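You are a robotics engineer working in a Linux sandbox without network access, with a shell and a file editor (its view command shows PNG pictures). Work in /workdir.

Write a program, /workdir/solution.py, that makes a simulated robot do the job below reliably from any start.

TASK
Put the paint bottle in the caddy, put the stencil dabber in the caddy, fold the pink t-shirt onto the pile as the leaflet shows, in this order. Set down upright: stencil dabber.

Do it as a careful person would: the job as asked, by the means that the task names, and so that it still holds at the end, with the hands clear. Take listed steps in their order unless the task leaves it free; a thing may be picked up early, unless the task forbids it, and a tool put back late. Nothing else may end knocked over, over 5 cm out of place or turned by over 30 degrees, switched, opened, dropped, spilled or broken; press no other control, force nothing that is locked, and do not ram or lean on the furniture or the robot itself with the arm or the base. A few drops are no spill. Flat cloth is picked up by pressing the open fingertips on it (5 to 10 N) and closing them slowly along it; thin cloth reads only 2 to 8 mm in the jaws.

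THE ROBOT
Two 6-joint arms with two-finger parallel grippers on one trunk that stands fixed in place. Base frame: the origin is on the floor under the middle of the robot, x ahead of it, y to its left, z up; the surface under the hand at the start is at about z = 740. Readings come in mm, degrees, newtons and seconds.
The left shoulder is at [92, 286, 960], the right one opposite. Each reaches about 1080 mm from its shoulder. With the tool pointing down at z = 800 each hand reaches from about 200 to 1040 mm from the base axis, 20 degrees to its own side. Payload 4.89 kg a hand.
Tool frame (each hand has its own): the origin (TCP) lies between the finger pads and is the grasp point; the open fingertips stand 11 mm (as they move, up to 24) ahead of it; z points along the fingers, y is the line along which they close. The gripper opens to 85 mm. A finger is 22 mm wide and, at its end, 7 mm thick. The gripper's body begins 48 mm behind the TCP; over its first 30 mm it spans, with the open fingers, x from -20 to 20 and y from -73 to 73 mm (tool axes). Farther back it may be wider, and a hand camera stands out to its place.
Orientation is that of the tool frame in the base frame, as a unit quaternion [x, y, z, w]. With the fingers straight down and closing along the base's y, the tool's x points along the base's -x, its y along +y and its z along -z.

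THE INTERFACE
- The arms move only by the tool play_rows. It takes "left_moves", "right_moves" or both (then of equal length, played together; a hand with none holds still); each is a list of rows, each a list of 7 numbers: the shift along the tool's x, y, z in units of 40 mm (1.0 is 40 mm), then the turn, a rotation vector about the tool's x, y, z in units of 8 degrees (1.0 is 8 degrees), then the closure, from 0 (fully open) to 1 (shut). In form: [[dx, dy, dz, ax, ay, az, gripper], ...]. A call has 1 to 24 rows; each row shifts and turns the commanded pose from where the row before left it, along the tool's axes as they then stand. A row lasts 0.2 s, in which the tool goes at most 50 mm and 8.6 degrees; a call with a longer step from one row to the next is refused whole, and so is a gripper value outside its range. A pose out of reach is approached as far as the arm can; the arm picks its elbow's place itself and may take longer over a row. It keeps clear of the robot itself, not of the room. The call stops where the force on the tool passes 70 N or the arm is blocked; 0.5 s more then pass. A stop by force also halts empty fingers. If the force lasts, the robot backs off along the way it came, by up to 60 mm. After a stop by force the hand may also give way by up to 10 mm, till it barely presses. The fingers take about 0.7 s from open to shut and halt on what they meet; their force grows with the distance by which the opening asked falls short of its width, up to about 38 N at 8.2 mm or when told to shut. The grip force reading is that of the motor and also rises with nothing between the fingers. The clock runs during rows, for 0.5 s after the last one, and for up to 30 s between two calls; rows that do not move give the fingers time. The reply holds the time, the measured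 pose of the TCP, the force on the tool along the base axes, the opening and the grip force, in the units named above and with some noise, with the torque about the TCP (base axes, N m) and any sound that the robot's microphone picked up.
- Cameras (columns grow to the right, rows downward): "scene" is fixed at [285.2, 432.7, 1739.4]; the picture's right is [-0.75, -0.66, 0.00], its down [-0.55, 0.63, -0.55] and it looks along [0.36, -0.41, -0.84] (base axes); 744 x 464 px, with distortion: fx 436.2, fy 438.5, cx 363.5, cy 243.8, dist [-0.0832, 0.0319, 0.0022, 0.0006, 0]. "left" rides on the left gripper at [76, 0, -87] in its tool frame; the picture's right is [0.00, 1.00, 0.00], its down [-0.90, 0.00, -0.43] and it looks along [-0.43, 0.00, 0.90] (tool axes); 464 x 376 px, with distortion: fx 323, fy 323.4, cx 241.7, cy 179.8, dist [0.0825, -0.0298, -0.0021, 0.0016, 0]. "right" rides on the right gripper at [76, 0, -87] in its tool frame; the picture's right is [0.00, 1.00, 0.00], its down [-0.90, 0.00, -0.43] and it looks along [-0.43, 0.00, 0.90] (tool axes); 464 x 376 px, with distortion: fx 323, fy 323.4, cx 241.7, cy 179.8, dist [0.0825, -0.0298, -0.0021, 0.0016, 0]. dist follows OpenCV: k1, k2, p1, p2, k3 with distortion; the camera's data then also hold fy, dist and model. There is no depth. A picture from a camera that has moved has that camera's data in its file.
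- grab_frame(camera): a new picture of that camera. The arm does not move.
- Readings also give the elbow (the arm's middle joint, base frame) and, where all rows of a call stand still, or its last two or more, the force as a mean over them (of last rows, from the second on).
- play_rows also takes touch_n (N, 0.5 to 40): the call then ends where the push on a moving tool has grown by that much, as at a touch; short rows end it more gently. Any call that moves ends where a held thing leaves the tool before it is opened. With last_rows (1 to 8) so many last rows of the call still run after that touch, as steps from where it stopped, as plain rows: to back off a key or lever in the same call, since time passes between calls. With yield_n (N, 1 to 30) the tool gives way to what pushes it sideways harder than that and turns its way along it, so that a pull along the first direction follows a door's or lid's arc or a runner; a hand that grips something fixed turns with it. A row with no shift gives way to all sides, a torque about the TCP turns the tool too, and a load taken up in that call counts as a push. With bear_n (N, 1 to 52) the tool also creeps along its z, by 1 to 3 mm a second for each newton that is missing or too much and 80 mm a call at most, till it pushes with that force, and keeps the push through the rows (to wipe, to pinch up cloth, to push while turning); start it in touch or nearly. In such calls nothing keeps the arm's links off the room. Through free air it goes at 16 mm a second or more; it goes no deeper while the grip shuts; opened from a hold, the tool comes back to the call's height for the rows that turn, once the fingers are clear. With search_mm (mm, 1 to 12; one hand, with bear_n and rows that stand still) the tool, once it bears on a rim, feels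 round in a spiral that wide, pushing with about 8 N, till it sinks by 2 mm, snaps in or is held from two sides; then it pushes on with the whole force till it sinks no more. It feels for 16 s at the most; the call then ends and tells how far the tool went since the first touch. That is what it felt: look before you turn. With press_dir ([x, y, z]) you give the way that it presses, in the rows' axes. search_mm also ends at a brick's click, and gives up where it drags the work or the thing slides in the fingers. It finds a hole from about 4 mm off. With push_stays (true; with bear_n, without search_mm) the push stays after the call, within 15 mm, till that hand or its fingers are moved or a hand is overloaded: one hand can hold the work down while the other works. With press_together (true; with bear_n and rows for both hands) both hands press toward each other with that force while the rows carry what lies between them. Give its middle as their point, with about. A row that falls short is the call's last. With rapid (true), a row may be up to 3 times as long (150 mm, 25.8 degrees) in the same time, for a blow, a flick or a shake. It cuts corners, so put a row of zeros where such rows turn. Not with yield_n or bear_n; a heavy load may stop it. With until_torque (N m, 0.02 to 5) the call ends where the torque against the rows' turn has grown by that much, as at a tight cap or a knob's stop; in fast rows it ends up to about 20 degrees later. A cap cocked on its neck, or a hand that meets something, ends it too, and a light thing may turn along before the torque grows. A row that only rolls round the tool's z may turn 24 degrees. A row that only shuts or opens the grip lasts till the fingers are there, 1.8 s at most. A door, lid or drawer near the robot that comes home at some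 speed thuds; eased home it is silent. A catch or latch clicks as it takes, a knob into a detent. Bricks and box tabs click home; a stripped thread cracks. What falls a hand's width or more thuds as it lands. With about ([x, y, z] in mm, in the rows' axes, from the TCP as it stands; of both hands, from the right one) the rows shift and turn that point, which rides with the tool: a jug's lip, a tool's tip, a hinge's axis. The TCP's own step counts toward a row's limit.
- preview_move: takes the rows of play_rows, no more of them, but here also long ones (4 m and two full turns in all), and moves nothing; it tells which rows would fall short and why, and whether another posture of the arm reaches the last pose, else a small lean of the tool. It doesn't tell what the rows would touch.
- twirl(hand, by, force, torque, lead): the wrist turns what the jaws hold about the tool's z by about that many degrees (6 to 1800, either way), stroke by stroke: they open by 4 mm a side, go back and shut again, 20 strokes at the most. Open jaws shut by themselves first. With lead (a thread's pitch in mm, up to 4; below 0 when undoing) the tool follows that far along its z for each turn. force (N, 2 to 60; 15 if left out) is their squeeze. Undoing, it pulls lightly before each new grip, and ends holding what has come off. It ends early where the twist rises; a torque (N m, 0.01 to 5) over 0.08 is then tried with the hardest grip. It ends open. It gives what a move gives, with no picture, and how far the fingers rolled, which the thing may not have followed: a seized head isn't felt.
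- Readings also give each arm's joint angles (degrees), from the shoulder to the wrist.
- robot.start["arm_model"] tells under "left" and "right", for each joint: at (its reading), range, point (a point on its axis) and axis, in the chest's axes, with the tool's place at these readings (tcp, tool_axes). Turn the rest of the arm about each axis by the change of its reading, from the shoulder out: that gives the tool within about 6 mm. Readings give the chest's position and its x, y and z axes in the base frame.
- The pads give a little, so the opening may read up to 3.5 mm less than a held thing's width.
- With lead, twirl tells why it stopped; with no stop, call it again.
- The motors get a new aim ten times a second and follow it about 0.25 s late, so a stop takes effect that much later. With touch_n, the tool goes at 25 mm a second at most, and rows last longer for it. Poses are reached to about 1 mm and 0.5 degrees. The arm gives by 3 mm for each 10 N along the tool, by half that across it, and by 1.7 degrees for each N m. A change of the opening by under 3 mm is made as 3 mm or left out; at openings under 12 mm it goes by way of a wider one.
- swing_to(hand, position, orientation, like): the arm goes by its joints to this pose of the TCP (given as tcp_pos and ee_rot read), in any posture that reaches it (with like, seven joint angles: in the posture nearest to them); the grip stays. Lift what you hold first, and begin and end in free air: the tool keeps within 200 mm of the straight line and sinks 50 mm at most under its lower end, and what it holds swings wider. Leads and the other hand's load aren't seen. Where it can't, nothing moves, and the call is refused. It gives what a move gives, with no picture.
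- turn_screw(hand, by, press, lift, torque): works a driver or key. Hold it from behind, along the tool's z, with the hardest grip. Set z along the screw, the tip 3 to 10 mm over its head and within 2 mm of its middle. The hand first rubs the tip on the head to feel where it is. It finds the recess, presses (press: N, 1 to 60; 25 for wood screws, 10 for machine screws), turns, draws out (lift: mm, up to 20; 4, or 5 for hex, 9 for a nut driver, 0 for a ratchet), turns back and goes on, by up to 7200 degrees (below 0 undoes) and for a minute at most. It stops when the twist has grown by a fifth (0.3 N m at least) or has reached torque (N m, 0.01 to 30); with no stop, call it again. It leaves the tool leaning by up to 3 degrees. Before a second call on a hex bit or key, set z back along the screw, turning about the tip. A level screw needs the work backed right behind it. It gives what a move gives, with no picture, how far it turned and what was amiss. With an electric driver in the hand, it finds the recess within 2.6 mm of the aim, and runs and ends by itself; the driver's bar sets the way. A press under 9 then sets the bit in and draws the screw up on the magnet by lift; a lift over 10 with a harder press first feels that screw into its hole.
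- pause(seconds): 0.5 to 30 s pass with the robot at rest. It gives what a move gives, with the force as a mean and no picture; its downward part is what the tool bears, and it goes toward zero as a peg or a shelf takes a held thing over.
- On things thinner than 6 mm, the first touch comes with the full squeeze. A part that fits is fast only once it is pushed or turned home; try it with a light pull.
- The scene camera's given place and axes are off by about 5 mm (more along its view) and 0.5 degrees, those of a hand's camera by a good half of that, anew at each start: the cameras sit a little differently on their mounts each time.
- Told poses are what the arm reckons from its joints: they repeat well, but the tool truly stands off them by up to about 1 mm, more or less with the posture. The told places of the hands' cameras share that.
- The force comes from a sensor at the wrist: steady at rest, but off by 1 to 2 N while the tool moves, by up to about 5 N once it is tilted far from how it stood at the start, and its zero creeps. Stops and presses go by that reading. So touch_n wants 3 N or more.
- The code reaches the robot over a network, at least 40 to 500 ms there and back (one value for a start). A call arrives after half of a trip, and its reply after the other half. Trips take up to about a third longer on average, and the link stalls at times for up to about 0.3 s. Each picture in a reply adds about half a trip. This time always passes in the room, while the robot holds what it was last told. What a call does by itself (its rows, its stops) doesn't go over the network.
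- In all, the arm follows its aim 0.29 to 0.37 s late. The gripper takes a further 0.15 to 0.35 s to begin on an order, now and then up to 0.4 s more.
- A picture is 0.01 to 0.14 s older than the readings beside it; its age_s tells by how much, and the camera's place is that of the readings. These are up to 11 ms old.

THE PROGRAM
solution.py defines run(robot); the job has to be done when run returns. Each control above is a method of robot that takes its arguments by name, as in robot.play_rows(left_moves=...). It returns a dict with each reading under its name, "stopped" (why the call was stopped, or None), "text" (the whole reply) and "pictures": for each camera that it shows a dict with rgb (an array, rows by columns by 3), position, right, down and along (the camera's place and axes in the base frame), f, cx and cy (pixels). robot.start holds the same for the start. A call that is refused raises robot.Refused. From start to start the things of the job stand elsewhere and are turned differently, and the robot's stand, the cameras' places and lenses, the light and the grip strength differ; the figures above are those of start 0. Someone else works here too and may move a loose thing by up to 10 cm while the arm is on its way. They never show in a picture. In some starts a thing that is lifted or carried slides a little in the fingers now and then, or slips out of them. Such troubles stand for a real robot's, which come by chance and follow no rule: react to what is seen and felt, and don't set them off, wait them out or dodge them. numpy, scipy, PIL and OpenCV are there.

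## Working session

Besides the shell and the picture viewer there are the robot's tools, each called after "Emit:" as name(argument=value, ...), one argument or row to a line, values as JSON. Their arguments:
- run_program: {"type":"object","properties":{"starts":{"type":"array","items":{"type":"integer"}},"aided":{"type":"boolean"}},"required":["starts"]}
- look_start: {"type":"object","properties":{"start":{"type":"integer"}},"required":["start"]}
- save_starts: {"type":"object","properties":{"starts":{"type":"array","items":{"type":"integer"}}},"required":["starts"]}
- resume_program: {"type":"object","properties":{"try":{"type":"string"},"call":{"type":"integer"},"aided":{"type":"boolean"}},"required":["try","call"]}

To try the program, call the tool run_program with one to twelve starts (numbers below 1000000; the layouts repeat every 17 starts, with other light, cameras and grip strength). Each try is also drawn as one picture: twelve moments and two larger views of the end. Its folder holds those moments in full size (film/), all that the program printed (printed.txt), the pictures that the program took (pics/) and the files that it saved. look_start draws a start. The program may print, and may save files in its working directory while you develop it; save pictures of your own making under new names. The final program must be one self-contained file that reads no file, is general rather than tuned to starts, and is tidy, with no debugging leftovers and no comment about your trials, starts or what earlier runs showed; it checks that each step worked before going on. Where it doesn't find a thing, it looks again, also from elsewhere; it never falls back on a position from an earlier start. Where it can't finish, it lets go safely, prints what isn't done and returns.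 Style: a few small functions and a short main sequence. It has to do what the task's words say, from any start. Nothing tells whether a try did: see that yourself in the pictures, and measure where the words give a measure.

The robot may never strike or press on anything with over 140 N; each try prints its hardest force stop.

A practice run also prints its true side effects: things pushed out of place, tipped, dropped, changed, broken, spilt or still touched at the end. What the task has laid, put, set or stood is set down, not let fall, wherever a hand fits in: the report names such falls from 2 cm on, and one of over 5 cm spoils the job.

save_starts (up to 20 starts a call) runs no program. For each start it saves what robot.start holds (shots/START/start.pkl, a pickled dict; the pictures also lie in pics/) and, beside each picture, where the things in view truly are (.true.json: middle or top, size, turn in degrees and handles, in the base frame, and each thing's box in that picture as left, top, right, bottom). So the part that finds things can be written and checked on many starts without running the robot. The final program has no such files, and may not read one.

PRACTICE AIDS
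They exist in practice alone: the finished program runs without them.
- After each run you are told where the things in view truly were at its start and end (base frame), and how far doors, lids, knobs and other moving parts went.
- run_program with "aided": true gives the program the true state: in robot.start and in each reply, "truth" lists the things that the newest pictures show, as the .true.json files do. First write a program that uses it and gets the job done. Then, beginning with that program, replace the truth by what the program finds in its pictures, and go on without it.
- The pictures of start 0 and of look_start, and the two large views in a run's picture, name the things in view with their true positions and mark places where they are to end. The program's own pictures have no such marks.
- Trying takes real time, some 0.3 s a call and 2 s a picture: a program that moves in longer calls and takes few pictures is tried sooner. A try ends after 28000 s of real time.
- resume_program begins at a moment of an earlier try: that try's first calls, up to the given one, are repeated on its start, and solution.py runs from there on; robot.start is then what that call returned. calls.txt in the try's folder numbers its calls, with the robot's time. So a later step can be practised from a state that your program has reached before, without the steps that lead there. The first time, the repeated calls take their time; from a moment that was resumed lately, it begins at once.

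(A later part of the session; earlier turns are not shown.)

```bash
cd /workdir/dev; cat p4_fold.py
```

```text
# ---------------------------------------------------------------- the shirt

def mirrored(half):
    half = np.array(half, float)
    return np.vstack([half, half[-2::-1] * [1, -1]])


# Outlines as (u, v): the spread shirt from the middle of its hem, a folded one from its middle.
SHIRT = mirrored([(0, 167), (263, 167), (249, 206), (338, 261), (409, 140), (440, 66), (451, 54), (438, 28), (435, 0)])
FOLDED = mirrored([(-107, 70), (-99, 82), (-56, 86), (82, 90), (89, 88), (98, 59), (109, 48), (100, 25), (98, 0)])
PINCHES = {"left": (34, 155), "right": (337, 248)}  # the hem's corner and the sleeve's tip
PINCH_GAP, HOVER = 30.0, 16.0
RELEASES = {"left": 41.0, "right": -31.0}  # the v at which each pinch is let go
HALF_WIDTH = {"left": 84.0, "right": 89.5}  # where the crease is to lie; the narrower hem stays hidden under the shoulders
RELEASE_HEIGHT = {"left": 12.0, "right": 18.0}
HEM_OVERHANG, FOLD_OVERHANG = 23.0, 32.0
FOLDED_LENGTH, HEM_REACH = 223.0, 188.0  # from the fold to the collar's points, and to the fingers that lay the hem
PILE_TOP, BEHIND_PILE = 42.0, (218, 0, 148)
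Site = namedtuple("Site", "edge obstacles")  # the frame of the table's edge, and points round the things near the shirt
WORK_Y = (-130.0, -100.0)  # where both arms reach the shirt best


def shirt_views(rig, shirt):
    rig.park("left")
    return [look(rig, "right", shirt(u), 440, shirt.yaw, tilt) for u, tilt in ((100, 10), (420, 22))]


def calibrate(rig, views, shirt):
    """Finds how the right camera sits on its mount from views of the spread shirt. Returns the shirt's frame."""
    rims = [view.rim("pink")[::4] for view in views]
    spread = np.array([3, 3, 3, 0.3, 0.3, 0.3])

    def misfit(x):
        for view in views:
            view.mount(x[3:])
        points = np.vstack([view.points(rim, 3) for view, rim in zip(views, rims) if len(rim)])
        return np.r_[np.sqrt(np.log1p((distances(Frame(x, x[2]).local(points), SHIRT) / 3) ** 2)), 1.5 * x[3:] / spread]

    best = least_squares(misfit, np.r_[shirt.origin[:2], shirt.yaw, np.zeros(6)], x_scale=np.r_[3, 3, 0.3, spread], max_nfev=25).x
    rig.trim["right"] = best[3:]
    for view in views:
        view.mount(best[3:])
    return Frame(best, best[2])


def find_shirt(rig):
    """The frame of the spread shirt."""
    rig.park("left")
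    for place in ((760, -180), (700, -420), (700, 40), (950, -180)):
        points = outline([look(rig, "right", place, 480, tilt=14)], "pink", 3)
        if len(points) < 200:
            continue
        shirt, _ = fit_outline(points, SHIRT, Frame(points.mean(0) - [200, 0, 0]), (80, 30, 8))
        views = [look(rig, "right", shirt(190, -60), 400, 90, 4), *shirt_views(rig, shirt), look(rig, "right", shirt(190, 60), 400, -90, 4)]
        shirt, share = fit_outline(outline(views, "pink", 3), SHIRT, shirt)
        if share > 0.5:
            return calibrate(rig, views, shirt)
    raise Trouble("the spread shirt was not found")


def find_edge(rig, shirt):
    """A frame on the table's near edge before the shirt, headed across the table."""
    for before in (20, 130):
        view = look(rig, "right", shirt(-before), 400, shirt.yaw, 4)
        wood, floor = morph(view.masks["wood"], cv2.MORPH_OPEN, 3), morph(view.masks["floor"], cv2.MORPH_OPEN, 9)
        rim = np.argwhere(wood & ~morph(wood, cv2.MORPH_ERODE, 3) & morph(floor, cv2.MORPH_DILATE, 7))[:, ::-1]
        if len(rim) < 60:
            continue
        u, v = shirt.local(view.points(rim, 0)).T
        lines = [(slope, at) for slope in np.arange(-0.2, 0.2, 0.005) for at in np.arange(-200, 40, 2)]
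        slope, at = max(lines, key=lambda line: np.count_nonzero(np.abs(u - line[0] * v - line[1]) < 2))
        near = np.abs(u - slope * v - at) < 4
        if near.sum() > 60 and np.ptp(v[near]) > 150:
            slope, at = np.polyfit(v[near], u[near], 1)
            return Frame(shirt(at), shirt.yaw - np.degrees(np.arctan(slope)))
    raise Trouble("the table's edge was not found")


def border(frame, u, v):
    """Points all round a rectangle with these half sides."""
    return np.array([frame(*place) for t in np.linspace(-1, 1, 11) for k in (1, -1) for place in ((t * u, k * v), (k * u, t * v))])


def overhang(hem, edge):
    return -edge.local(hem)[0]


def fingertips(place, axes, gap=None):
    """The waypoint that brings the lowest corner of the fingertips to a place."""
    return on_tips(place + 11 * np.clip(axes[2, 0] * 10, -1, 1) * axes[:, 0], axes, gap)


def press(rig, ways, depth):
    """Follows ways that end with the fingertips hovering over the cloth, then presses on it with about 7 N."""
    rig.rise(150, *ways)
    rig.must("the shirt", **ways)
    idle = {hand: rig.push(hand) for hand in ways}
    rig.must("the shirt", 7, **{hand: [(way[-1][0] - (HOVER + depth) * UP,)] for hand, way in ways.items()})
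    deeper = {hand: np.clip(0.3 * (7 - rig.push(hand) + idle[hand]), -2, 2) for hand in ways}
    if max(np.abs(list(deeper.values()))) > 0.6:
        rig.move(**{hand: [(rig.aim[hand][0] - deeper[hand] * UP,)] for hand in ways})


def slide(rig, cloth, goal, spots, depth):
    """Presses on the cloth at each hand's spot (u, v) and slides it to the goal."""
    tools = {hand: reaching(hand, [cloth(*spot, 130), goal(*spot, 30)], cloth.yaw) for hand, spot in spots.items()}
    press(rig, {hand: [fingertips(cloth(*spot, z), tools[hand], SHUT) for z in (130, HOVER)] for hand, spot in spots.items()}, depth)
    ends = {hand: rig.aim[hand][0] + goal(*spot) - cloth(*spot) for hand, spot in spots.items()}
    rig.move(12, **{hand: [(end, turn(UP, goal.yaw - cloth.yaw) @ tools[hand]), (), (end + 26 * UP,)] for hand, end in ends.items()})
    rig.rise(190, *HANDS)


def clear_goal(cloth, shift, yaw, polygon, obstacles):
    """The cloth's frame after this shift and turn, or after as much of it as the obstacles leave room for."""
    way = [Frame(cloth() + k * shift, cloth.yaw + k * (yaw - cloth.yaw)) for k in np.linspace(0, 1, 13)]
    room = np.array([-max(cv2.pointPolygonTest(np.float32(polygon), point, True) for point in frame.local(obstacles)) for frame in way])
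    return way[np.argmin(np.r_[room > min(20, room[0] - 8), False]) - 1]


def arrange(rig, cloth, see, depth, site, wanted):
    """Slides the cloth square before the robot, with its near end so far over the edge. Returns its frame and outline."""
    edge, obstacles = site
    for _ in range(6):
        cloth, polygon = see(rig, cloth)
        hang, v = overhang(cloth(), edge), polygon[0, 1] - 13
        aside = clear_goal(cloth, (np.clip(cloth()[1], *WORK_Y) - cloth()[1]) * edge.axes[:, 1], edge.yaw, polygon, obstacles)
        near = clear_goal(cloth, (hang - wanted) * edge.axes[:, 0], edge.yaw + np.clip(cloth.yaw - edge.yaw, -1, 1), polygon, obstacles)
        if polygon[:, 0].max() > 300 and (abs(cloth.local(aside())[1]) > 22 or abs(aside.yaw - cloth.yaw) > 2.5):
            v *= np.sign(cloth.local(aside(180))[1])
            goal, spots = aside, {"left": (max(hang, 4) + 24, v), "right": (320, v)}
        elif not -7 < cloth.local(near())[0] < 10:
            u = wanted + 26 if hang < wanted else min(polygon[:, 0].max() - 80, 230)
            goal, spots = near, {"left": (u, v), "right": (u, -v)}
        else:
            return cloth, polygon
        slide(rig, cloth, goal, spots, depth)
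        cloth = goal
    raise Trouble("the shirt would not slide to the table's edge")


def pat(rig, cloth, height, gap, **spots):
    """Presses the cloth down to this height at each hand's spots (u, v), so that its creases set."""
    def dabs(hand, spot, heights):
        axes = reaching(hand, [cloth(*spot, height + 56)], cloth.yaw)
        return [fingertips(cloth(*spot, height + z), axes, gap) for z in heights]

    rig.rise(150, *spots)
    rig.must("the creases", **{hand: dabs(hand, places[0], (110, 56)) for hand, places in spots.items()})
    rig.must("the creases", **{hand: [point for spot in places for point in dabs(hand, spot, (56, 10, 0, 0, 46, 56))]
                               for hand, places in spots.items()})
    rig.rise(190, *spots)


def fold_arc(hand, shirt, side, release, least):
    """The way of one hand from its pinch over the crease to its release, leaning as little as its reach allows."""
    u, start = PINCHES[hand]
    for lean in range(least, 46, 3):
        swivel, way = 0.8 * np.clip(heading(shirt(u, side * start) - SHOULDER[hand]) - shirt.yaw, -lean, lean), []
        for k in (1 - np.cos(np.linspace(0, np.pi, 15))) / 2:
            height = 2 + 0.72 * (start - HALF_WIDTH[hand]) * max(np.sin(np.pi * k), 0) ** 0.9 + k * (RELEASE_HEIGHT[hand] - 2)
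            place = shirt(u, side * (start + k * (release - start)), height)
            way.append(fingertips(place, tool(shirt.yaw + swivel * (1 - 2 * k), lean)))
        if all(in_reach(hand, *point[:2]) for point in way):
            break
    return way


def plan_side(rig, shirt, side, widen):
    """Each hand's way in and its arc. To the right side they come in low, and the left hand leans to pass under the right arm."""
    for lean in (0, 24, 33, 42):
        arcs = {hand: fold_arc(hand, shirt, side, RELEASES[hand] + 2 * widen[hand], lean * (hand == "left")) for hand in HANDS}
        ways = {hand: [fingertips(shirt(u, side * v + aside * (side < 0), z), arcs[hand][0][1], PINCH_GAP)
                       for aside, z in ((150, 130), (60, 60), (0, HOVER + 12), (0, HOVER))] for hand, (u, v) in PINCHES.items()}
        if rig.reaches(**{hand: ways[hand] + [(point[0] + 20 * UP, point[1]) for point in arcs[hand][2::2]] for hand in HANDS}):
            break
    return ways, arcs


def pinching(rig):
    return all(0.8 < rig.gap(hand) < 15 for hand in HANDS)


def try_side(rig, shirt, side, widen):
    """Pinches the hem's corner and the sleeve's tip and lays them in. If one is lost, the other is laid back."""
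    ways, arcs = plan_side(rig, shirt, side, widen)
    press(rig, ways, 1.5)
    rig.grip(left=SHUT, right=SHUT)
    laid = pinching(rig) and rig.move(**{hand: arc[1:] for hand, arc in arcs.items()}) and pinching(rig)
    if not laid:
        reached = np.argmin([np.linalg.norm(point[0] - rig.pose("right")[0]) for point in arcs["right"]])
        rig.move(**{hand: [(point[0] + 5 * UP, point[1]) for point in arc[reached::-1]] for hand, arc in arcs.items()})
    onward = shirt.axes[:, 1] * side * (-1 if laid else 1)
    rig.move(6, **{hand: [(rig.aim[hand][0] + 10 * onward + 2 * UP, None, 26), (), ()] for hand in HANDS})
    rig.move(20, **{hand: [(rig.aim[hand][0] + 8 * onward + 30 * UP,)] for hand in HANDS})
    rig.move(**{hand: way[:1] for hand, way in ways.items()})
    return laid


def see_shirt(rig, guess, folded=()):
    """The shirt's frame, fitted to what is not folded yet, and its whole outline in that frame."""
    points = outline(shirt_views(rig, guess), "pink", 5 if folded else 3)
    spread = np.all([side * guess.local(points)[:, 1] < 65 for side in (0, *folded)], axis=0)
    if spread.sum() < 150:
        raise Trouble("the shirt is no longer in sight")
    shirt, _ = fit_outline(points[spread], SHIRT, guess, (12, 3) if folded else (60, 12, 3))
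    return shirt, shirt.local(points)


def extents(points, side):
    """How far the outline stands out to one side at the hem, the waist and the sleeves."""
    return np.array([np.percentile(np.r_[0, side * points[np.abs(points[:, 0] - u) < 40, 1]], 80) for u in (60, 200, 340)])


def fold_side(rig, shirt, side, widen, folded):
    """Folds one side and its sleeve in. Returns the shirt's frame and the place of the crease."""
    for _ in range(4):
        try_side(rig, shirt, side, widen)
        shirt, points = see_shirt(rig, shirt, (*folded, side))
        if extents(points, side).max() < 125:
            return shirt, extents(points, side)
        shirt, points = see_shirt(rig, shirt, folded)
    raise Trouble("a side of the shirt would not fold in")


def see_spread(rig, guess):
    return see_shirt(rig, guess)[0], SHIRT


def see_folded(views, guess, height):
    """The frame at the middle of the near end of the folded cloth, and the rectangle round it."""
    points = outline(views, "pink", height)
    if len(points) < 150:
        raise Trouble("the shirt is no longer in sight")
    box, length, width = bounding_box(points, guess.yaw)
    return Frame(box(-length / 2), box.yaw), mirrored([(0, width / 2), (length, width / 2), (length, 0)])


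def see_strip(rig, guess):
    return see_folded(shirt_views(rig, guess), guess, 6)


def see_packet(rig, guess):
    rig.park("left")
    return see_folded([look(rig, "right", guess(140), 400, guess.yaw, 8)], guess, 14)


def press_sides(rig, guess, site):
    """Sets both long creases and flattens the sleeves' tips."""
    strip, polygon = arrange(rig, guess, see_strip, 0, site, 0)
    left, right = ([(u, side * (polygon[0, 1] - 15 + u / 64)) for u in np.linspace(70, 385, 10)] for side in (1, -1))
    pat(rig, strip, 2, SHUT, left=left[:6], right=right[:6])
    rig.park("left")
    pat(rig, strip, 3, SHUT, right=right[6:] + [(340, -50), (345, 0), (345, 36)] + left[:5:-1])
    return strip


def scoop(place, axes, gap):
    """The waypoint that brings the tip of the lower finger to a place."""
    upward = axes[:, 1] * np.sign(axes[2, 1])
    return on_tips(place + gap / 2 * upward + 13 * (gap / OPEN) ** 2.5 * axes[:, 2], axes, gap)


def edge_tools(brink, spots, pitch, splay):
    """Two hands keep their cameras outward; the right one alone is turned over, which leaves its wrist room for towing."""
    turns = {"right": (splay, 0 if "left" in spots else 180), "left": (np.clip(splay - 20, -25, -10), 180)}
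    return {hand: edge_tool(brink, pitch, *turns[hand]) for hand in spots}


def take_end(rig, brink, spots, hang):
    """Takes the overhanging end of the cloth by its faces, at each hand's v. Returns the pitch and splay used."""
    above = {hand: [on_tips(brink(30, spots[hand] * 1.5, 170), axes, OPEN)] for hand, axes in edge_tools(brink, spots, 75, 0).items()}
    rig.rise(190, *spots)
    rig.must("the table's edge", **above)
    for pitch, splay in [(pitch, splay) for pitch in range(42, 70, 4) for splay in (3, 10, -4, -11)]:
        tools, low = edge_tools(brink, spots, pitch, splay), max(-32, 21 - OPEN * np.cos(np.radians(pitch)))

        def ways(*steps):
            return {hand: [scoop(brink(u, spots[hand], z), tools[hand], gap) for u, z, gap in steps] for hand in spots}

        over, behind, under = (-hang - 16, 70, OPEN), (-hang - 16, low, OPEN), (-9, low, OPEN)
        closing = (-8, low / 2, 70), (-6, 3, 44), (-4, 6, 12)
        if rig.reaches(**ways(over, behind, (-hang - 28, low - 8, OPEN), (-6, low - 8, OPEN), under, *closing)):
            if rig.move(**ways(over, behind)) and rig.move(12, **ways(under)) and rig.move(5, touch=22, **ways(*closing)):
                rig.grip(**dict.fromkeys(spots, SHUT))
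                return pitch, splay
            rig.move(12, **ways(behind, over))
            brink = Frame(brink(-2), brink.yaw)
    raise Trouble("the shirt's end is out of reach")


def back_off(rig, away, gap, *hands):
    """Opens the upper finger and draws the lower one out from under the cloth by this shift."""
    ways = {}
    for hand in hands:
        position, axes, _ = rig.aim[hand]
        opened = position + axes[:, 1] * np.sign(axes[:, 1] @ (36 * UP - away)) * (gap - rig.gap(hand)) / 2
        ways[hand] = [(opened, None, gap), (), (), (opened + away,)]
    rig.move(8, **ways)
    rig.rise(190, *hands)


def fold_hem(rig, strip, site):
    """Takes the hem at the table's edge, draws the shirt near and lays the hem just short of the collar."""
    for _ in range(3):
        strip, polygon = arrange(rig, strip, see_strip, 0, site, HEM_OVERHANG)
        spots = {"left": polygon[0, 1] - 31, "right": 31 - polygon[0, 1]}
        hang = min(overhang(strip(0, v), site.edge) for v in spots.values())
        brink = Frame(strip(hang), strip.yaw)
        pitch, splay = take_end(rig, brink, spots, hang)
        if pinching(rig):
            break
        back_off(rig, brink(-36) - brink(), 40, *HANDS)
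    else:
        raise Trouble("the hem could not be taken")
    return lay_hem(rig, brink, spots, pitch, splay)


def lay_hem(rig, brink, spots, pitch, splay):
    """Lifts the held hem, which draws the shirt near, and swings it taut round the fold onto the collar."""
    def ways(count, *points):
        path = list(curve(count, *[((u, z), tilt) for u, z, tilt in points]))
        return {hand: [on_tips(brink(u, v, z), edge_tools(brink, spots, tilt, splay)[hand]) for (u, z), tilt in path]
                for hand, v in spots.items()}

    apex = (0, 270, 80)
    rig.must("the lift", **ways(12, (-4, 6, pitch), (-2, 100, max(pitch, 66)), apex))
    rig.move(right=[(), ()])
    u, v = brink.local(outline([View(rig, "right")], "pink", 4)).T
    fold = np.percentile(np.r_[0, u[(np.abs(v) < 80) & (u > 190)]], 98) - FOLDED_LENGTH
    if fold < -35 or not pinching(rig):
        raise Trouble("the hem could not be lifted")
    for last in range(140, 85, -5):
        arc = [(15, 215, 88), (70, 172, 108), (128, 134, 125), (168, 76, 135), (HEM_REACH, 21, 140)]
        laying = ways(22, apex, *[(fold + u, z, min(tilt, last)) for u, z, tilt in arc])
        if rig.reaches(**{hand: way[3::3] + [(way[-1][0] + brink.axes @ [40, 0, 20],)] for hand, way in laying.items()}):
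            break
    rig.must("the collar", **laying)
    back_off(rig, brink(36) - brink(), 30, *HANDS)
    return Frame(brink(fold), brink.yaw)


def press_fold(rig, guess):
    """Sets the crease across the shirt, and those at the hem's corners."""
    packet, polygon = see_packet(rig, guess)
    if polygon[:, 0].max() > FOLDED_LENGTH + 50:
        raise Trouble("the hem did not stay on the collar")
    v = polygon[0, 1] - 24
    pat(rig, packet, 5, 24, left=[(12, v), (12, v - 16)], right=[(12, 16 - v), (12, -v)])
    pat(rig, packet, 3, SHUT, left=[(u, v + 9) for u in (150, 175, 200)], right=[(u, -v - 9) for u in (150, 175, 200)])
    return packet


def find_pile(rig, last=None):
    """The frame of the pile's top shirt, headed toward its collar."""
    for place in ([last.origin] if last else []) + [(720, -560), (720, -780), (560, -520), (900, -560), (720, -340)]:
        points = outline([look(rig, "right", place, 450, tilt=6)], "green", PILE_TOP - 8)
        if len(points) > 100:
            pile = bounding_box(points, 0)[0]
            points = outline([look(rig, "right", pile(20), 360, pile.yaw, 4)], "green", PILE_TOP - 8)
        if len(points) > 300:
            pile, share = fit_outline(points, FOLDED, bounding_box(points, 0)[0], (8, 3))
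            if share > 0.6:
                return pile
    raise Trouble("the pile was not found")


def turn_over(rig, packet, site, pile):
    """Takes the folded shirt by its fold and turns it over onto the pile. Returns the pile's frame."""
    for _ in range(3):
        packet, polygon = arrange(rig, packet, see_packet, -4, site, FOLD_OVERHANG)
        pile, hang = find_pile(rig, pile), overhang(packet(), site.edge)
        brink = Frame(packet(hang), packet.yaw)
        pitch, splay = take_end(rig, brink, {"right": 0}, hang)
        if 2.5 < rig.gap("right") < 20:
            break
        back_off(rig, brink(-36) - brink(), 50, "right")
    else:
        raise Trouble("the folded shirt could not be taken")
    tow(rig, brink, pile, pitch, splay)
    roll_back(rig, pile, splay, hang + 2 - polygon[:, 0].max() / 2)
    return pile


def towing(splay, count, *knots):
    """The right hand's way through knots (place, heading, pitch), pitched further where the arm is too short."""
    way = []
    for place, yaw, pitch in curve(count, *knots):
        poses = [on_tips(place, edge_tool(Frame(place, yaw), pitch + more, splay, 180)) for more in range(25)]
        way.append(next((pose for pose in poses if in_reach("right", *pose[:2])), poses[-1]))
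    return way


def tow(rig, brink, pile, pitch, splay):
    """Tows the shirt by its fold across the pile till its open end drops behind it. Hanging free, it would pleat."""
    ahead, back = brink.yaw, pile.yaw + 180
    lifted = brink(50, 0, 140), ahead, 78
    rig.must("the lift", right=towing(splay, 10, (brink(-4, 0, 6), ahead, pitch), (brink(15, 0, 90), ahead, max(pitch, 62)), lifted))
    rig.must("the pile", right=towing(
        splay, 64, lifted, (brink(65, -45, 143), ahead + 45, 83), (brink(110, -110, 145), ahead + 95, 85),
        (pile(-30, 150, 148), back - 82, 85), (pile(-20, 10, 165), back - 82, 85), (pile(10, -36, 170), back - 50, 87),
        (pile(70, -24, 165), back - 4, 94), (pile(170, -2, 150), back, 118), (pile(*BEHIND_PILE), back, 126)))
    if rig.gap("right") < 2.5:
        raise Trouble("the folded shirt slipped from the fingers")


def roll_back(rig, pile, splay, end):
    """Draws the shirt back over the pile's far edge, which turns it face up, and lets go with the fingers at this u."""
    away = pile(-36, 0, 26) - pile()
    for last in range(140, 100, -5):
        path = [(BEHIND_PILE[::2], 126), ((170, 150), 116), ((115, 152), 108), ((60, 162), 110), ((10, 165), 118),
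                ((-35, 125), min(130, last)), ((end + 14, 74), last - 4), ((end, 57), last)]
        laying = towing(splay, 34, *[(pile(u, 0, z), pile.yaw + 180, pitch) for (u, z), pitch in path])
        if rig.reaches(right=laying[3::2] + [(laying[-1][0] + away,)]):
            break
    rig.must("the pile", right=laying)
    rig.move(4, right=[(laying[-1][0] + 8 * pile.axes[:, 0],), ()])  # straightens the fold, whose corners trail
    back_off(rig, away, 26, "right")


def smooth(rig, pile):
    """Pats the laid shirt flat."""
    rows = (55, 15, -25, -62, -96)
    pat(rig, pile, PILE_TOP + 4, 30, right=[(u, 0) for u in rows[1:4]] + [(u, 56) for u in rows[::-1]] + [(u, -56) for u in rows])


def check_on_pile(rig, pile):
    points = outline([look(rig, "right", pile(20), 380, pile.yaw, 4)], "pink", PILE_TOP + 16)
    if len(points) < 200:
        raise Trouble("the shirt is not on the pile")
    off = np.abs(np.r_[np.percentile(pile.local(points), [1, 99], axis=0)] - [[-110, -90], [110, 90]]).max()
    if off > 20:
        raise Trouble(f"the shirt lies {off:.0f} mm off the pile's edges")


def fold_shirt(rig, caddy):
    shirt = find_shirt(rig)
    edge, pile = find_edge(rig, shirt), find_pile(rig)
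    site = Site(edge, np.vstack([border(caddy, 70, 45), border(pile, 115, 95)]))
    shirt, _ = arrange(rig, shirt, see_spread, 1.5, site, 0)
    shirt, crease = fold_side(rig, shirt, -1, dict.fromkeys(HANDS, 0), ())
    widen = {hand: np.clip(0.6 * (HALF_WIDTH[hand] - at), -8, 8) for hand, at in zip(HANDS, crease[::2])}
    shirt, _ = fold_side(rig, shirt, 1, widen, (-1,))
    packet = fold_hem(rig, press_sides(rig, shirt, site), site)
    pile = turn_over(rig, press_fold(rig, packet), site, pile)
    smooth(rig, pile)
    check_on_pile(rig, pile)
```

```bash
cd /workdir; for s in 0 2 3 12 13; do echo "=== $s"; tail -12 runs/055_start$s/log.txt | cut -c1-260; tail -4 runs/055_start$s/calls.txt | cut -c1-200; done; cat dev/dbg.py
```

```text
=== 0
[press] c180 t=272 real=465 | l [546, -54, 768] F=7.8 gap=0.0 | r [549, -211, 767] F=6.9 gap=0.0
  slide by [-21.3, 0.4] -0.1 to [476.5, -134.2]
  cloth [477.8, -131.8] 0.3 size 447.7 183.0 own [[5, -18, 6], [8, 18, 13], [346, -60, 15], [342, 60, 11], [433, -3, 2]] top 24
[take_end (42, 3) hang 21] c193 t=299 real=557 | l [482, -64, 765] F=-0.7 gap=4.5 | r [481, -194, 767] F=-0.1 gap=4.5
  gaps 4.5 4.5 F -0.7 -0.1
  gaps 4.5 4.5 F -0.9 -1.7
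[back_off] c203 t=310 real=646 | l [724, -64, 782] F=0.4 gap=4.5 | r [727, -191, 783] F=-0.9 gap=4.5
  tilt 60.0
[hem] c205 t=314 real=666 | l [741, -57, 930] F=-0.7 gap=30.4 | r [752, -191, 930] F=-1.8 gap=30.4
  cloth [525.7, -133.6] 1.5 size 221.7 181.8 own [[216, -21, 4], [208, 25, 4], [126, -59, 13], [120, 62, 11], [210, -1, 2]] top 33
[pat] c211 t=329 real=691 | l [538, -82, 930] F=0.6 gap=22.4 | r [542, -203, 931] F=-1.3 gap=22.1
PRINT Not done: fold the pink t-shirt onto the pile (the hands stopped short of the creases).
210 327.2 s play_rows
211 328.6 s play_rows
212 330.5 s play_rows
213 331.9 s play_rows
=== 2
[press] c173 t=264 real=509 | l [545, -51, 766] F=7.1 gap=0.0 | r [545, -210, 767] F=7.9 gap=0.0
  slide by [-19.5, -0.1] 0.0 to [476.3, -130.5]
  cloth [478.7, -131.5] -0.4 size 444.7 185.1 own [[6, -20, 10], [6, 17, 8], [340, -56, 19], [344, 58, 11], [431, -4, 2]] top 24
[take_end (42, 3) hang 20] c186 t=290 real=610 | l [482, -63, 766] F=1.0 gap=4.3 | r [480, -195, 766] F=2.0 gap=4.7
  gaps 4.3 4.7 F 1.0 2.0
  gaps 4.3 4.7 F -0.4 0.1
[back_off] c196 t=300 real=702 | l [726, -64, 782] F=0.8 gap=4.3 | r [724, -197, 782] F=0.9 gap=4.7
  tilt 60.0
[hem] c198 t=304 real=719 | l [733, -54, 929] F=0.2 gap=30.2 | r [748, -197, 929] F=0.3 gap=29.5
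  cloth [525.6, -133.6] -0.8 size 220.6 183.9 own [[208, -19, 4], [208, 23, 4], [121, -56, 15], [124, 57, 10], [210, -5, 2]] top 38
[pat] c204 t=319 real=748 | l [539, -82, 931] F=3.5 gap=23.0 | r [538, -204, 930] F=-3.7 gap=22.7
PRINT Not done: fold the pink t-shirt onto the pile (the hands stopped short of the creases).
203 317.3 s play_rows
204 318.6 s play_rows
205 320.6 s play_rows
206 321.9 s play_rows
=== 3
  slide by [-19.4, -0.1] 0.0 to [526.5, -130.0]
  cloth [528.0, -131.3] 0.4 size 446.4 183.8 own [[7, -23, 11], [6, 17, 11], [332, -53, 20], [342, 64, 11], [432, -3, 2]] top 28
  !! call 183 stopped in row 11 (left hand): the held thing left the tool; the commanded pose is now the measured one ['stopped in row 11 (left hand): the held thing left the tool; the commanded pose is now the measured one'] [531.0, -63.0, 766.0] [532.0, -194
[take_end (42, 10) hang 21] c189 t=293 real=667 | l [529, -66, 766] F=0.1 gap=4.3 | r [530, -197, 767] F=-0.1 gap=4.1
  gaps 4.3 4.1 F 0.1 -0.1
  gaps 4.3 4.1 F -1.0 -0.5
[back_off] c202 t=303 real=754 | l [768, -66, 783] F=0.6 gap=4.3 | r [770, -196, 784] F=0.7 gap=4.1
  tilt 75.6
[hem] c204 t=307 real=774 | l [783, -60, 930] F=-0.6 gap=30.5 | r [794, -195, 930] F=-0.4 gap=30.0
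  cloth [576.7, -131.7] -0.8 size 219.7 183.6 own [[210, -20, 5], [209, 22, 5], [111, -52, 14], [118, 66, 10], [207, 3, 2]] top 36
[pat] c210 t=322 real=805 | l [589, -75, 930] F=4.2 gap=23.2 | r [588, -200, 930] F=-5.5 gap=22.4
PRINT Not done: fold the pink t-shirt onto the pile (the hands stopped short of the creases).
209 320.3 s play_rows
210 321.6 s play_rows
211 323.5 s play_rows
212 324.8 s play_rows
=== 12
[press] c182 t=336 real=663 | l [592, -62, 767] F=5.1 gap=0.0 | r [596, -220, 767] F=8.6 gap=0.0
  slide by [-18.2, 0.5] -0.6 to [526.4, -141.9]
  cloth [529.7, -143.3] 1.1 size 443.6 185.9 own [[6, -13, 16], [2, 24, 8], [337, -55, 18], [346, 61, 11], [430, 4, 2]] top 23
[take_end (42, 3) hang 18] c195 t=366 real=745 | l [530, -74, 766] F=-2.3 gap=4.8 | r [532, -206, 765] F=-0.3 gap=4.0
  gaps 4.8 4.0 F -2.3 -0.3
  gaps 4.8 4.0 F -0.6 0.2
[back_off] c207 t=380 real=845 | l [767, -70, 783] F=1.6 gap=4.8 | r [769, -201, 785] F=1.2 gap=4.0
  tilt 67.7
[hem] c209 t=384 real=863 | l [783, -63, 930] F=0.3 gap=29.6 | r [793, -201, 929] F=0.6 gap=30.0
  cloth [576.8, -139.1] 0.8 size 216.6 182.7 own [[212, -20, 3], [213, 20, 2], [116, -53, 16], [120, 61, 10], [205, 5, 2]] top 33
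[pat] c215 t=400 real=886 | l [589, -87, 930] F=-2.0 gap=22.0 | r [592, -209, 931] F=1.9 gap=22.0
PRINT Not done: fold the pink t-shirt onto the pile (the hands stopped short of the creases).
214 399.0 s play_rows
215 400.5 s play_rows
216 402.9 s play_rows
217 404.4 s play_rows
=== 13
[press] c174 t=340 real=631 | l [493, -70, 767] F=6.5 gap=0.0 | r [491, -227, 768] F=7.2 gap=0.0
  slide by [-18.5, -0.2] 0.0 to [424.7, -148.3]
  cloth [427.2, -150.0] -0.3 size 445.8 184.1 own [[8, -20, 12], [7, 29, 12], [343, -56, 16], [346, 59, 9], [433, 2, 2]] top 20
[take_end (50, 3) hang 20] c195 t=374 real=732 | l [434, -82, 767] F=0.4 gap=3.6 | r [432, -212, 768] F=1.2 gap=4.4
  gaps 3.6 4.4 F 0.4 1.2
  gaps 3.6 4.4 F 0.3 -0.3
[back_off] c203 t=387 real=825 | l [676, -84, 779] F=2.7 gap=3.6 | r [677, -214, 781] F=0.3 gap=4.4
  tilt 51.6
[hem] c205 t=392 real=844 | l [685, -72, 930] F=1.9 gap=30.4 | r [702, -213, 930] F=-0.2 gap=30.4
  cloth [472.7, -147.0] -0.3 size 221.3 181.7 own [[213, -41, 5], [214, 20, 4], [123, -57, 15], [122, 59, 8], [210, 2, 2]] top 43
[pat] c211 t=410 real=870 | l [483, -91, 930] F=5.2 gap=23.2 | r [485, -214, 930] F=-3.4 gap=23.2
PRINT Not done: fold the pink t-shirt onto the pile (the hands stopped short of the creases).
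210 407.9 s play_rows
211 409.6 s play_rows
212 411.9 s play_rows
213 413.6 s play_rows

# ======== dev wrapper
import time, pickle, builtins
_t0 = time.time(); _truth = {}; _views = []; _n = [0]
def log(*a):
    open("log.txt", "a").write(" ".join(str(np.round(x, 1).tolist()) if isinstance(x, (np.ndarray, float, np.floating)) else str(x) for x in a) + "\n")
def _wrap(name, after=None, before=None):
    f = globals()[name]
    def g(*a, **k):
        if before: before(*a, **k)
        r = f(*a, **k)
        if after: after(r, *a, **k)
        return r
    globals()[name] = g
class _Robot:
    def __init__(s, r): s.r = r; s.start = r.start; s.Refused = r.Refused; s.n = 0
    def __getattr__(s, name):
        def call(**k):
            r = getattr(s.r, name)(**k)
            if name != "preview_move" or 1: s.n += 1
            for t in r.get("truth", []):
                if "centre" in t and (t["name"] not in _truth or "green" not in t["name"] or t["centre"][2] > 765): _truth[t["name"]] = t
            if name == "grab_frame": s.pic = r["pictures"][k["camera"]]
            if name == "play_rows" and (r["stopped"] or "short" in r["text"]) and "as much as was asked" not in r["text"]:
                log("  !! call", s.n, r["stopped"], [l for l in r["text"].splitlines() if not l.startswith(("clock", "left_", "right_", "chest")) and "joints allow" not in l], np.round(r["left_tcp_pos"]).tolist(), np.round(r["right_tcp_pos"]).tolist())
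            return r
        return call
_vi = View.__init__
def _init(s, rig, hand):
    _vi(s, rig, hand); s.rgb = rig.robot.pic["rgb"]; _views.append(s)
    if SAVE: _store.append(dict(rig.robot.pic, pose=rig.pose(hand), gap=rig.gap(hand), truth=list(_truth.values()), trim=rig.trim[hand], hand=hand, tag=_tag[0])); pickle.dump(_store, open("store.pkl", "wb"))
View.__init__ = _init
_store = []; _tag = [""]; SAVE = True
def state(rig, tag):
    r = rig.reply; _tag[0] = tag
    log(f"[{tag}] c{rig.robot.n} t={r['clock']:.0f} real={time.time()-_t0:.0f}", *[f"| {h[0]} {np.round(r[h+'_tcp_pos']).astype(int).tolist()} F={r[h+'_contact_force'][2]} gap={r[h+'_finger_gap']}" for h in HANDS])
def own(F):
    t = _truth.get("pink t-shirt")
    return "" if not t else f"own {[[int(round(x)) for x in (np.array(c) - F.origin) @ F.axes] for c in t['own_corners'] + [t['neck']]]} top {t['top_z'] - TABLE:.0f}"
def keep(name, views, F, z, box, marks=()):
    U, V = np.meshgrid(np.arange(box[1], box[0], -1.), np.arange(box[3], box[2], -1.), indexing="ij")
    P = F.origin + np.dstack([U, V, np.full_like(U, z)]) @ F.axes.T
    out = np.zeros(U.shape + (3,), np.uint8); best = np.full(U.shape, 1e9)
    for v in views:
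        q = (P - v.eye) @ v.axes; x, y = q[..., 0] / q[..., 2], q[..., 1] / q[..., 2]; r2 = x * x + y * y; k = v.distortion
        gg = 1 + k[0] * r2 + k[1] * r2 * r2
        px = (v.lens[0, 0] * (x * gg + 2 * k[2] * x * y + k[3] * (r2 + 2 * x * x)) + v.lens[0, 2]).astype(np.float32)
        py = (v.lens[1, 1] * (y * gg + k[2] * (r2 + 2 * y * y) + 2 * k[3] * x * y) + v.lens[1, 2]).astype(np.float32)
        d = np.where(cv2.remap((~v.hidden).astype(np.uint8), px, py, 0) > 0, np.linalg.norm(q, axis=-1), 1e9)
        im = cv2.remap(v.rgb, px, py, cv2.INTER_CUBIC); out[d < best] = im[d < best]; best = np.minimum(best, d)
    for poly in marks:
        cv2.polylines(out, [np.array([(box[3] - b, box[1] - a) for a, b in poly]).round().astype(np.int32)], True, (0, 255, 255), 1)
    _n[0] += 1; cv2.imwrite(f"{name}{_n[0]:02d}.png", out[..., ::-1])
def _box(a, b, w): return [(a, w), (b, w), (b, -w), (a, -w)]
def _err(n, F): return np.round(F.origin[:2] - _truth[n]["centre"][:2], 1) if n in _truth else ""
_wrap("find", lambda r, rig, th, *a: log("  find", th.name, r.frame.origin[:2], r.upright, round(r.score, 2), "err", _err(th.name, r.frame)))
_wrap("pick", lambda r, rig, th, place, lean: state(rig, f"pick {th.name} {r} lean {lean}"))
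_wrap("free_spot", lambda r, rig: log("  spot", r.origin[:2], r.yaw))
_wrap("take_lying", lambda r, rig, th, ly, al, lean: (state(rig, f"take_lying {th.name} {al} {lean} -> {r}"), log("   lying", ly.origin[:2], ly.yaw, _truth.get(th.name))))
_wrap("set_down", lambda r, rig, *a: state(rig, "set_down"))
_wrap("stow", lambda r, rig, th, *a: state(rig, "stowed"))
_wrap("find_shirt", lambda r, rig: (state(rig, "find_shirt"), log("  frame", r.origin[:2], r.yaw, "trim", np.round(rig.trim["right"], 2).tolist(), own(r))))
_wrap("find_edge", lambda r, rig, s: log("  edge", r.origin[:2], r.yaw))
_wrap("press", lambda r, rig, *a: state(rig, "press"))
_wrap("slide", lambda r, rig, c, g, *a: log("  slide by", c.local(g()), g.yaw - c.yaw, "to", g.origin[:2]))
_wrap("fold_arc", lambda r, h, s, side, rel, least: log("  arc", h, "release", rel, "lean", np.degrees(np.arccos(min(1, -r[0][1][2, 2])))))
_wrap("try_side", lambda r, rig, s, side, w: state(rig, f"side {side}  {r}"))
def _shirt(r, rig, guess, folded=()):
    log("  shirt", r[0].origin[:2], r[0].yaw, "ext", extents(r[1], 1), extents(r[1], -1), own(r[0]))
    keep("s", _views[-2:], r[0], 5, (-40, 470, -150, 280), [_box(0, 451, 90)])
_wrap("see_shirt", _shirt)
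def _cloth(r, views, guess, h):
    log("  cloth", r[0].origin[:2], r[0].yaw, "size", r[1][1, 0], 2 * r[1][0, 1], own(r[0]))
    if len(views) > 1: keep("t", views, r[0], h, (-40, 470, -120, 120), [_box(0, 451, 90)])
    else: keep("p", views, r[0], h, (-40, 260, -130, 130), [_box(0, 220, 90)])
_wrap("see_folded", _cloth)
_wrap("back_off", before=lambda rig, f, g, *h: (state(rig, "back_off"), log("  tilt", np.degrees(np.arcsin(min(1, -rig.aim[h[0]][1][2, 2]))))))
_wrap("pat", lambda r, rig, *a, **k: state(rig, "pat"))
RELIEF = False
_pinching = pinching
def pinching(rig):
    log("  gaps", rig.gap("left"), rig.gap("right"), "F", rig.push("left"), rig.push("right")); return _pinching(rig)
_wrap("take_end", lambda r, rig, b, s, hang: state(rig, f"take_end {r} hang {hang:.0f}"))
_wrap("fold_hem", lambda r, rig, *a: state(rig, "hem"))
_wrap("find_pile", lambda r, rig, *a: log("  pile", r.origin[:2], r.yaw, "err", _err("folded green t-shirt", r), _truth.get("folded green t-shirt", {}).get("yaw")))
def _end(rig, pile):
    v = look(rig, "right", pile(20), 380, pile.yaw, 4); p = outline([v], "pink", PILE_TOP + 16); b, l, w = bounding_box(p, pile.yaw)
    state(rig, "end"); log("  RESULT centre", pile.local(b.origin), "yaw", b.yaw - pile.yaw, "size", l, w, "range", np.percentile(pile.local(p), [1, 99], axis=0).T, own(pile))
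    keep("e", [v], pile, PILE_TOP + 16, (-150, 150, -130, 130), [_box(-110, 110, 90)])
_wrap("turn_over", lambda r, rig, *a: (state(rig, "turned"), _end(rig, r)))
_wrap("smooth", lambda r, rig, pile: RELIEF and relief(rig, pile, 0, 42))
_wrap("check_on_pile", before=_end)
_run = run
def run(robot):
    global print
    def print(*a): log("PRINT", *a); builtins.print(*a)
    r = _Robot(robot)
    try:
        variant(r) if "variant" in globals() else _run(r)
    except Exception:
        import traceback; log(traceback.format_exc()); builtins.print("CRASH")

def _ortho(v, P):
    q = (P - v.eye) @ v.axes; x, y = q[..., 0] / q[..., 2], q[..., 1] / q[..., 2]; r2 = x * x + y * y; k = v.distortion
    gg = 1 + k[0] * r2 + k[1] * r2 * r2
    px = (v.lens[0, 0] * (x * gg + 2 * k[2] * x * y + k[3] * (r2 + 2 * x * x)) + v.lens[0, 2]).astype(np.float32)
    py = (v.lens[1, 1] * (y * gg + k[2] * (r2 + 2 * y * y) + 2 * k[3] * x * y) + v.lens[1, 2]).astype(np.float32)
    return px, py
def relief(rig, F, u, z0=0, name="r"):
    """height map of the area round F(u); saves picture + npy"""
    vs = []
    for du, dv in ((0, -55), (0, 55), (-45, 0), (45, 0)):
        axes = tool(F.yaw, 4 - 25.5); eye = F(u + 25 + du, dv, z0 + 300)
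        for back in range(0, 200, 10):
            a = tool(F.yaw, 4 - 25.5 + np.degrees(np.arctan(back / 290))); pos = eye - back * F.axes[:, 0] - a @ [76, 0, -87]
            if in_reach("right", pos, a): break
        rig.travel("right", pos, a); vs.append(View(rig, "right"))
    U, V = np.meshgrid(np.arange(u + 135, u - 135, -1.), np.arange(120, -120, -1.), indexing="ij")
    G = []
    for v in vs:
        g = np.log(v.rgb.astype(np.float32).mean(-1) + 5); G.append(cv2.GaussianBlur(g, (0, 0), 0.9) - cv2.GaussianBlur(g, (0, 0), 6))
    zs = np.arange(z0 - 6, z0 + 56, 1.); S = []; bl = lambda a: cv2.GaussianBlur(a, (0, 0), 5)
    for z in zs:
        P = F.origin + np.dstack([U, V, np.full_like(U, z)]) @ F.axes.T; I, M = [], []
        for v, g in zip(vs, G):
            px, py = _ortho(v, P); i = cv2.remap(g, px, py, cv2.INTER_LINEAR); I.append(i / np.sqrt(cv2.GaussianBlur(i * i, (0, 0), 3) + 2e-5)); M.append(cv2.remap((~morph(v.hidden, cv2.MORPH_DILATE, 9)).astype(np.float32), px, py, 0))
        num = sum(bl(I[a] * I[b] * M[a] * M[b]) for a in range(4) for b in range(a)); den = sum(bl(M[a] * M[b]) for a in range(4) for b in range(a))
        S.append(num / (den + 0.2))
    H = cv2.medianBlur((zs[np.argmax(S, 0)] - z0).astype(np.float32), 5)
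    P = F.origin + np.dstack([U, V, cv2.GaussianBlur(H, (0, 0), 2) + z0]) @ F.axes.T
    rgb = cv2.remap(vs[2].rgb, *_ortho(vs[2], P), cv2.INTER_CUBIC)
    col = cv2.applyColorMap(np.clip(H / 45 * 255, 0, 255).astype(np.uint8), cv2.COLORMAP_TURBO)
    for r in range(25, 270, 44):
        for c in range(40, 210, 32): cv2.putText(col, f"{H[r, c]:.0f}", (c - 8, r + 4), 0, 0.38, (0, 0, 0), 1, cv2.LINE_AA)
    _n[0] += 1; cv2.imwrite(f"{name}{_n[0]:02d}.png", np.hstack([rgb[..., ::-1], col])); np.save(f"{name}{_n[0]:02d}.npy", H)
    log("  relief", _n[0], own(F))

def resumed(r):
    rig = Rig(r); rig.aim = {h: (*rig.pose(h), rig.gap(h) if rig.gap(h) > 12 else 0.0) for h in HANDS}
    return rig
def snap(rig, cams=("scene", "left", "right")):
    _n[0] += 1
    for c in cams: cv2.imwrite(f"f{_n[0]:02d}{c[0]}.png", rig.robot.grab_frame(camera=c)["pictures"][c]["rgb"][..., ::-1])
```

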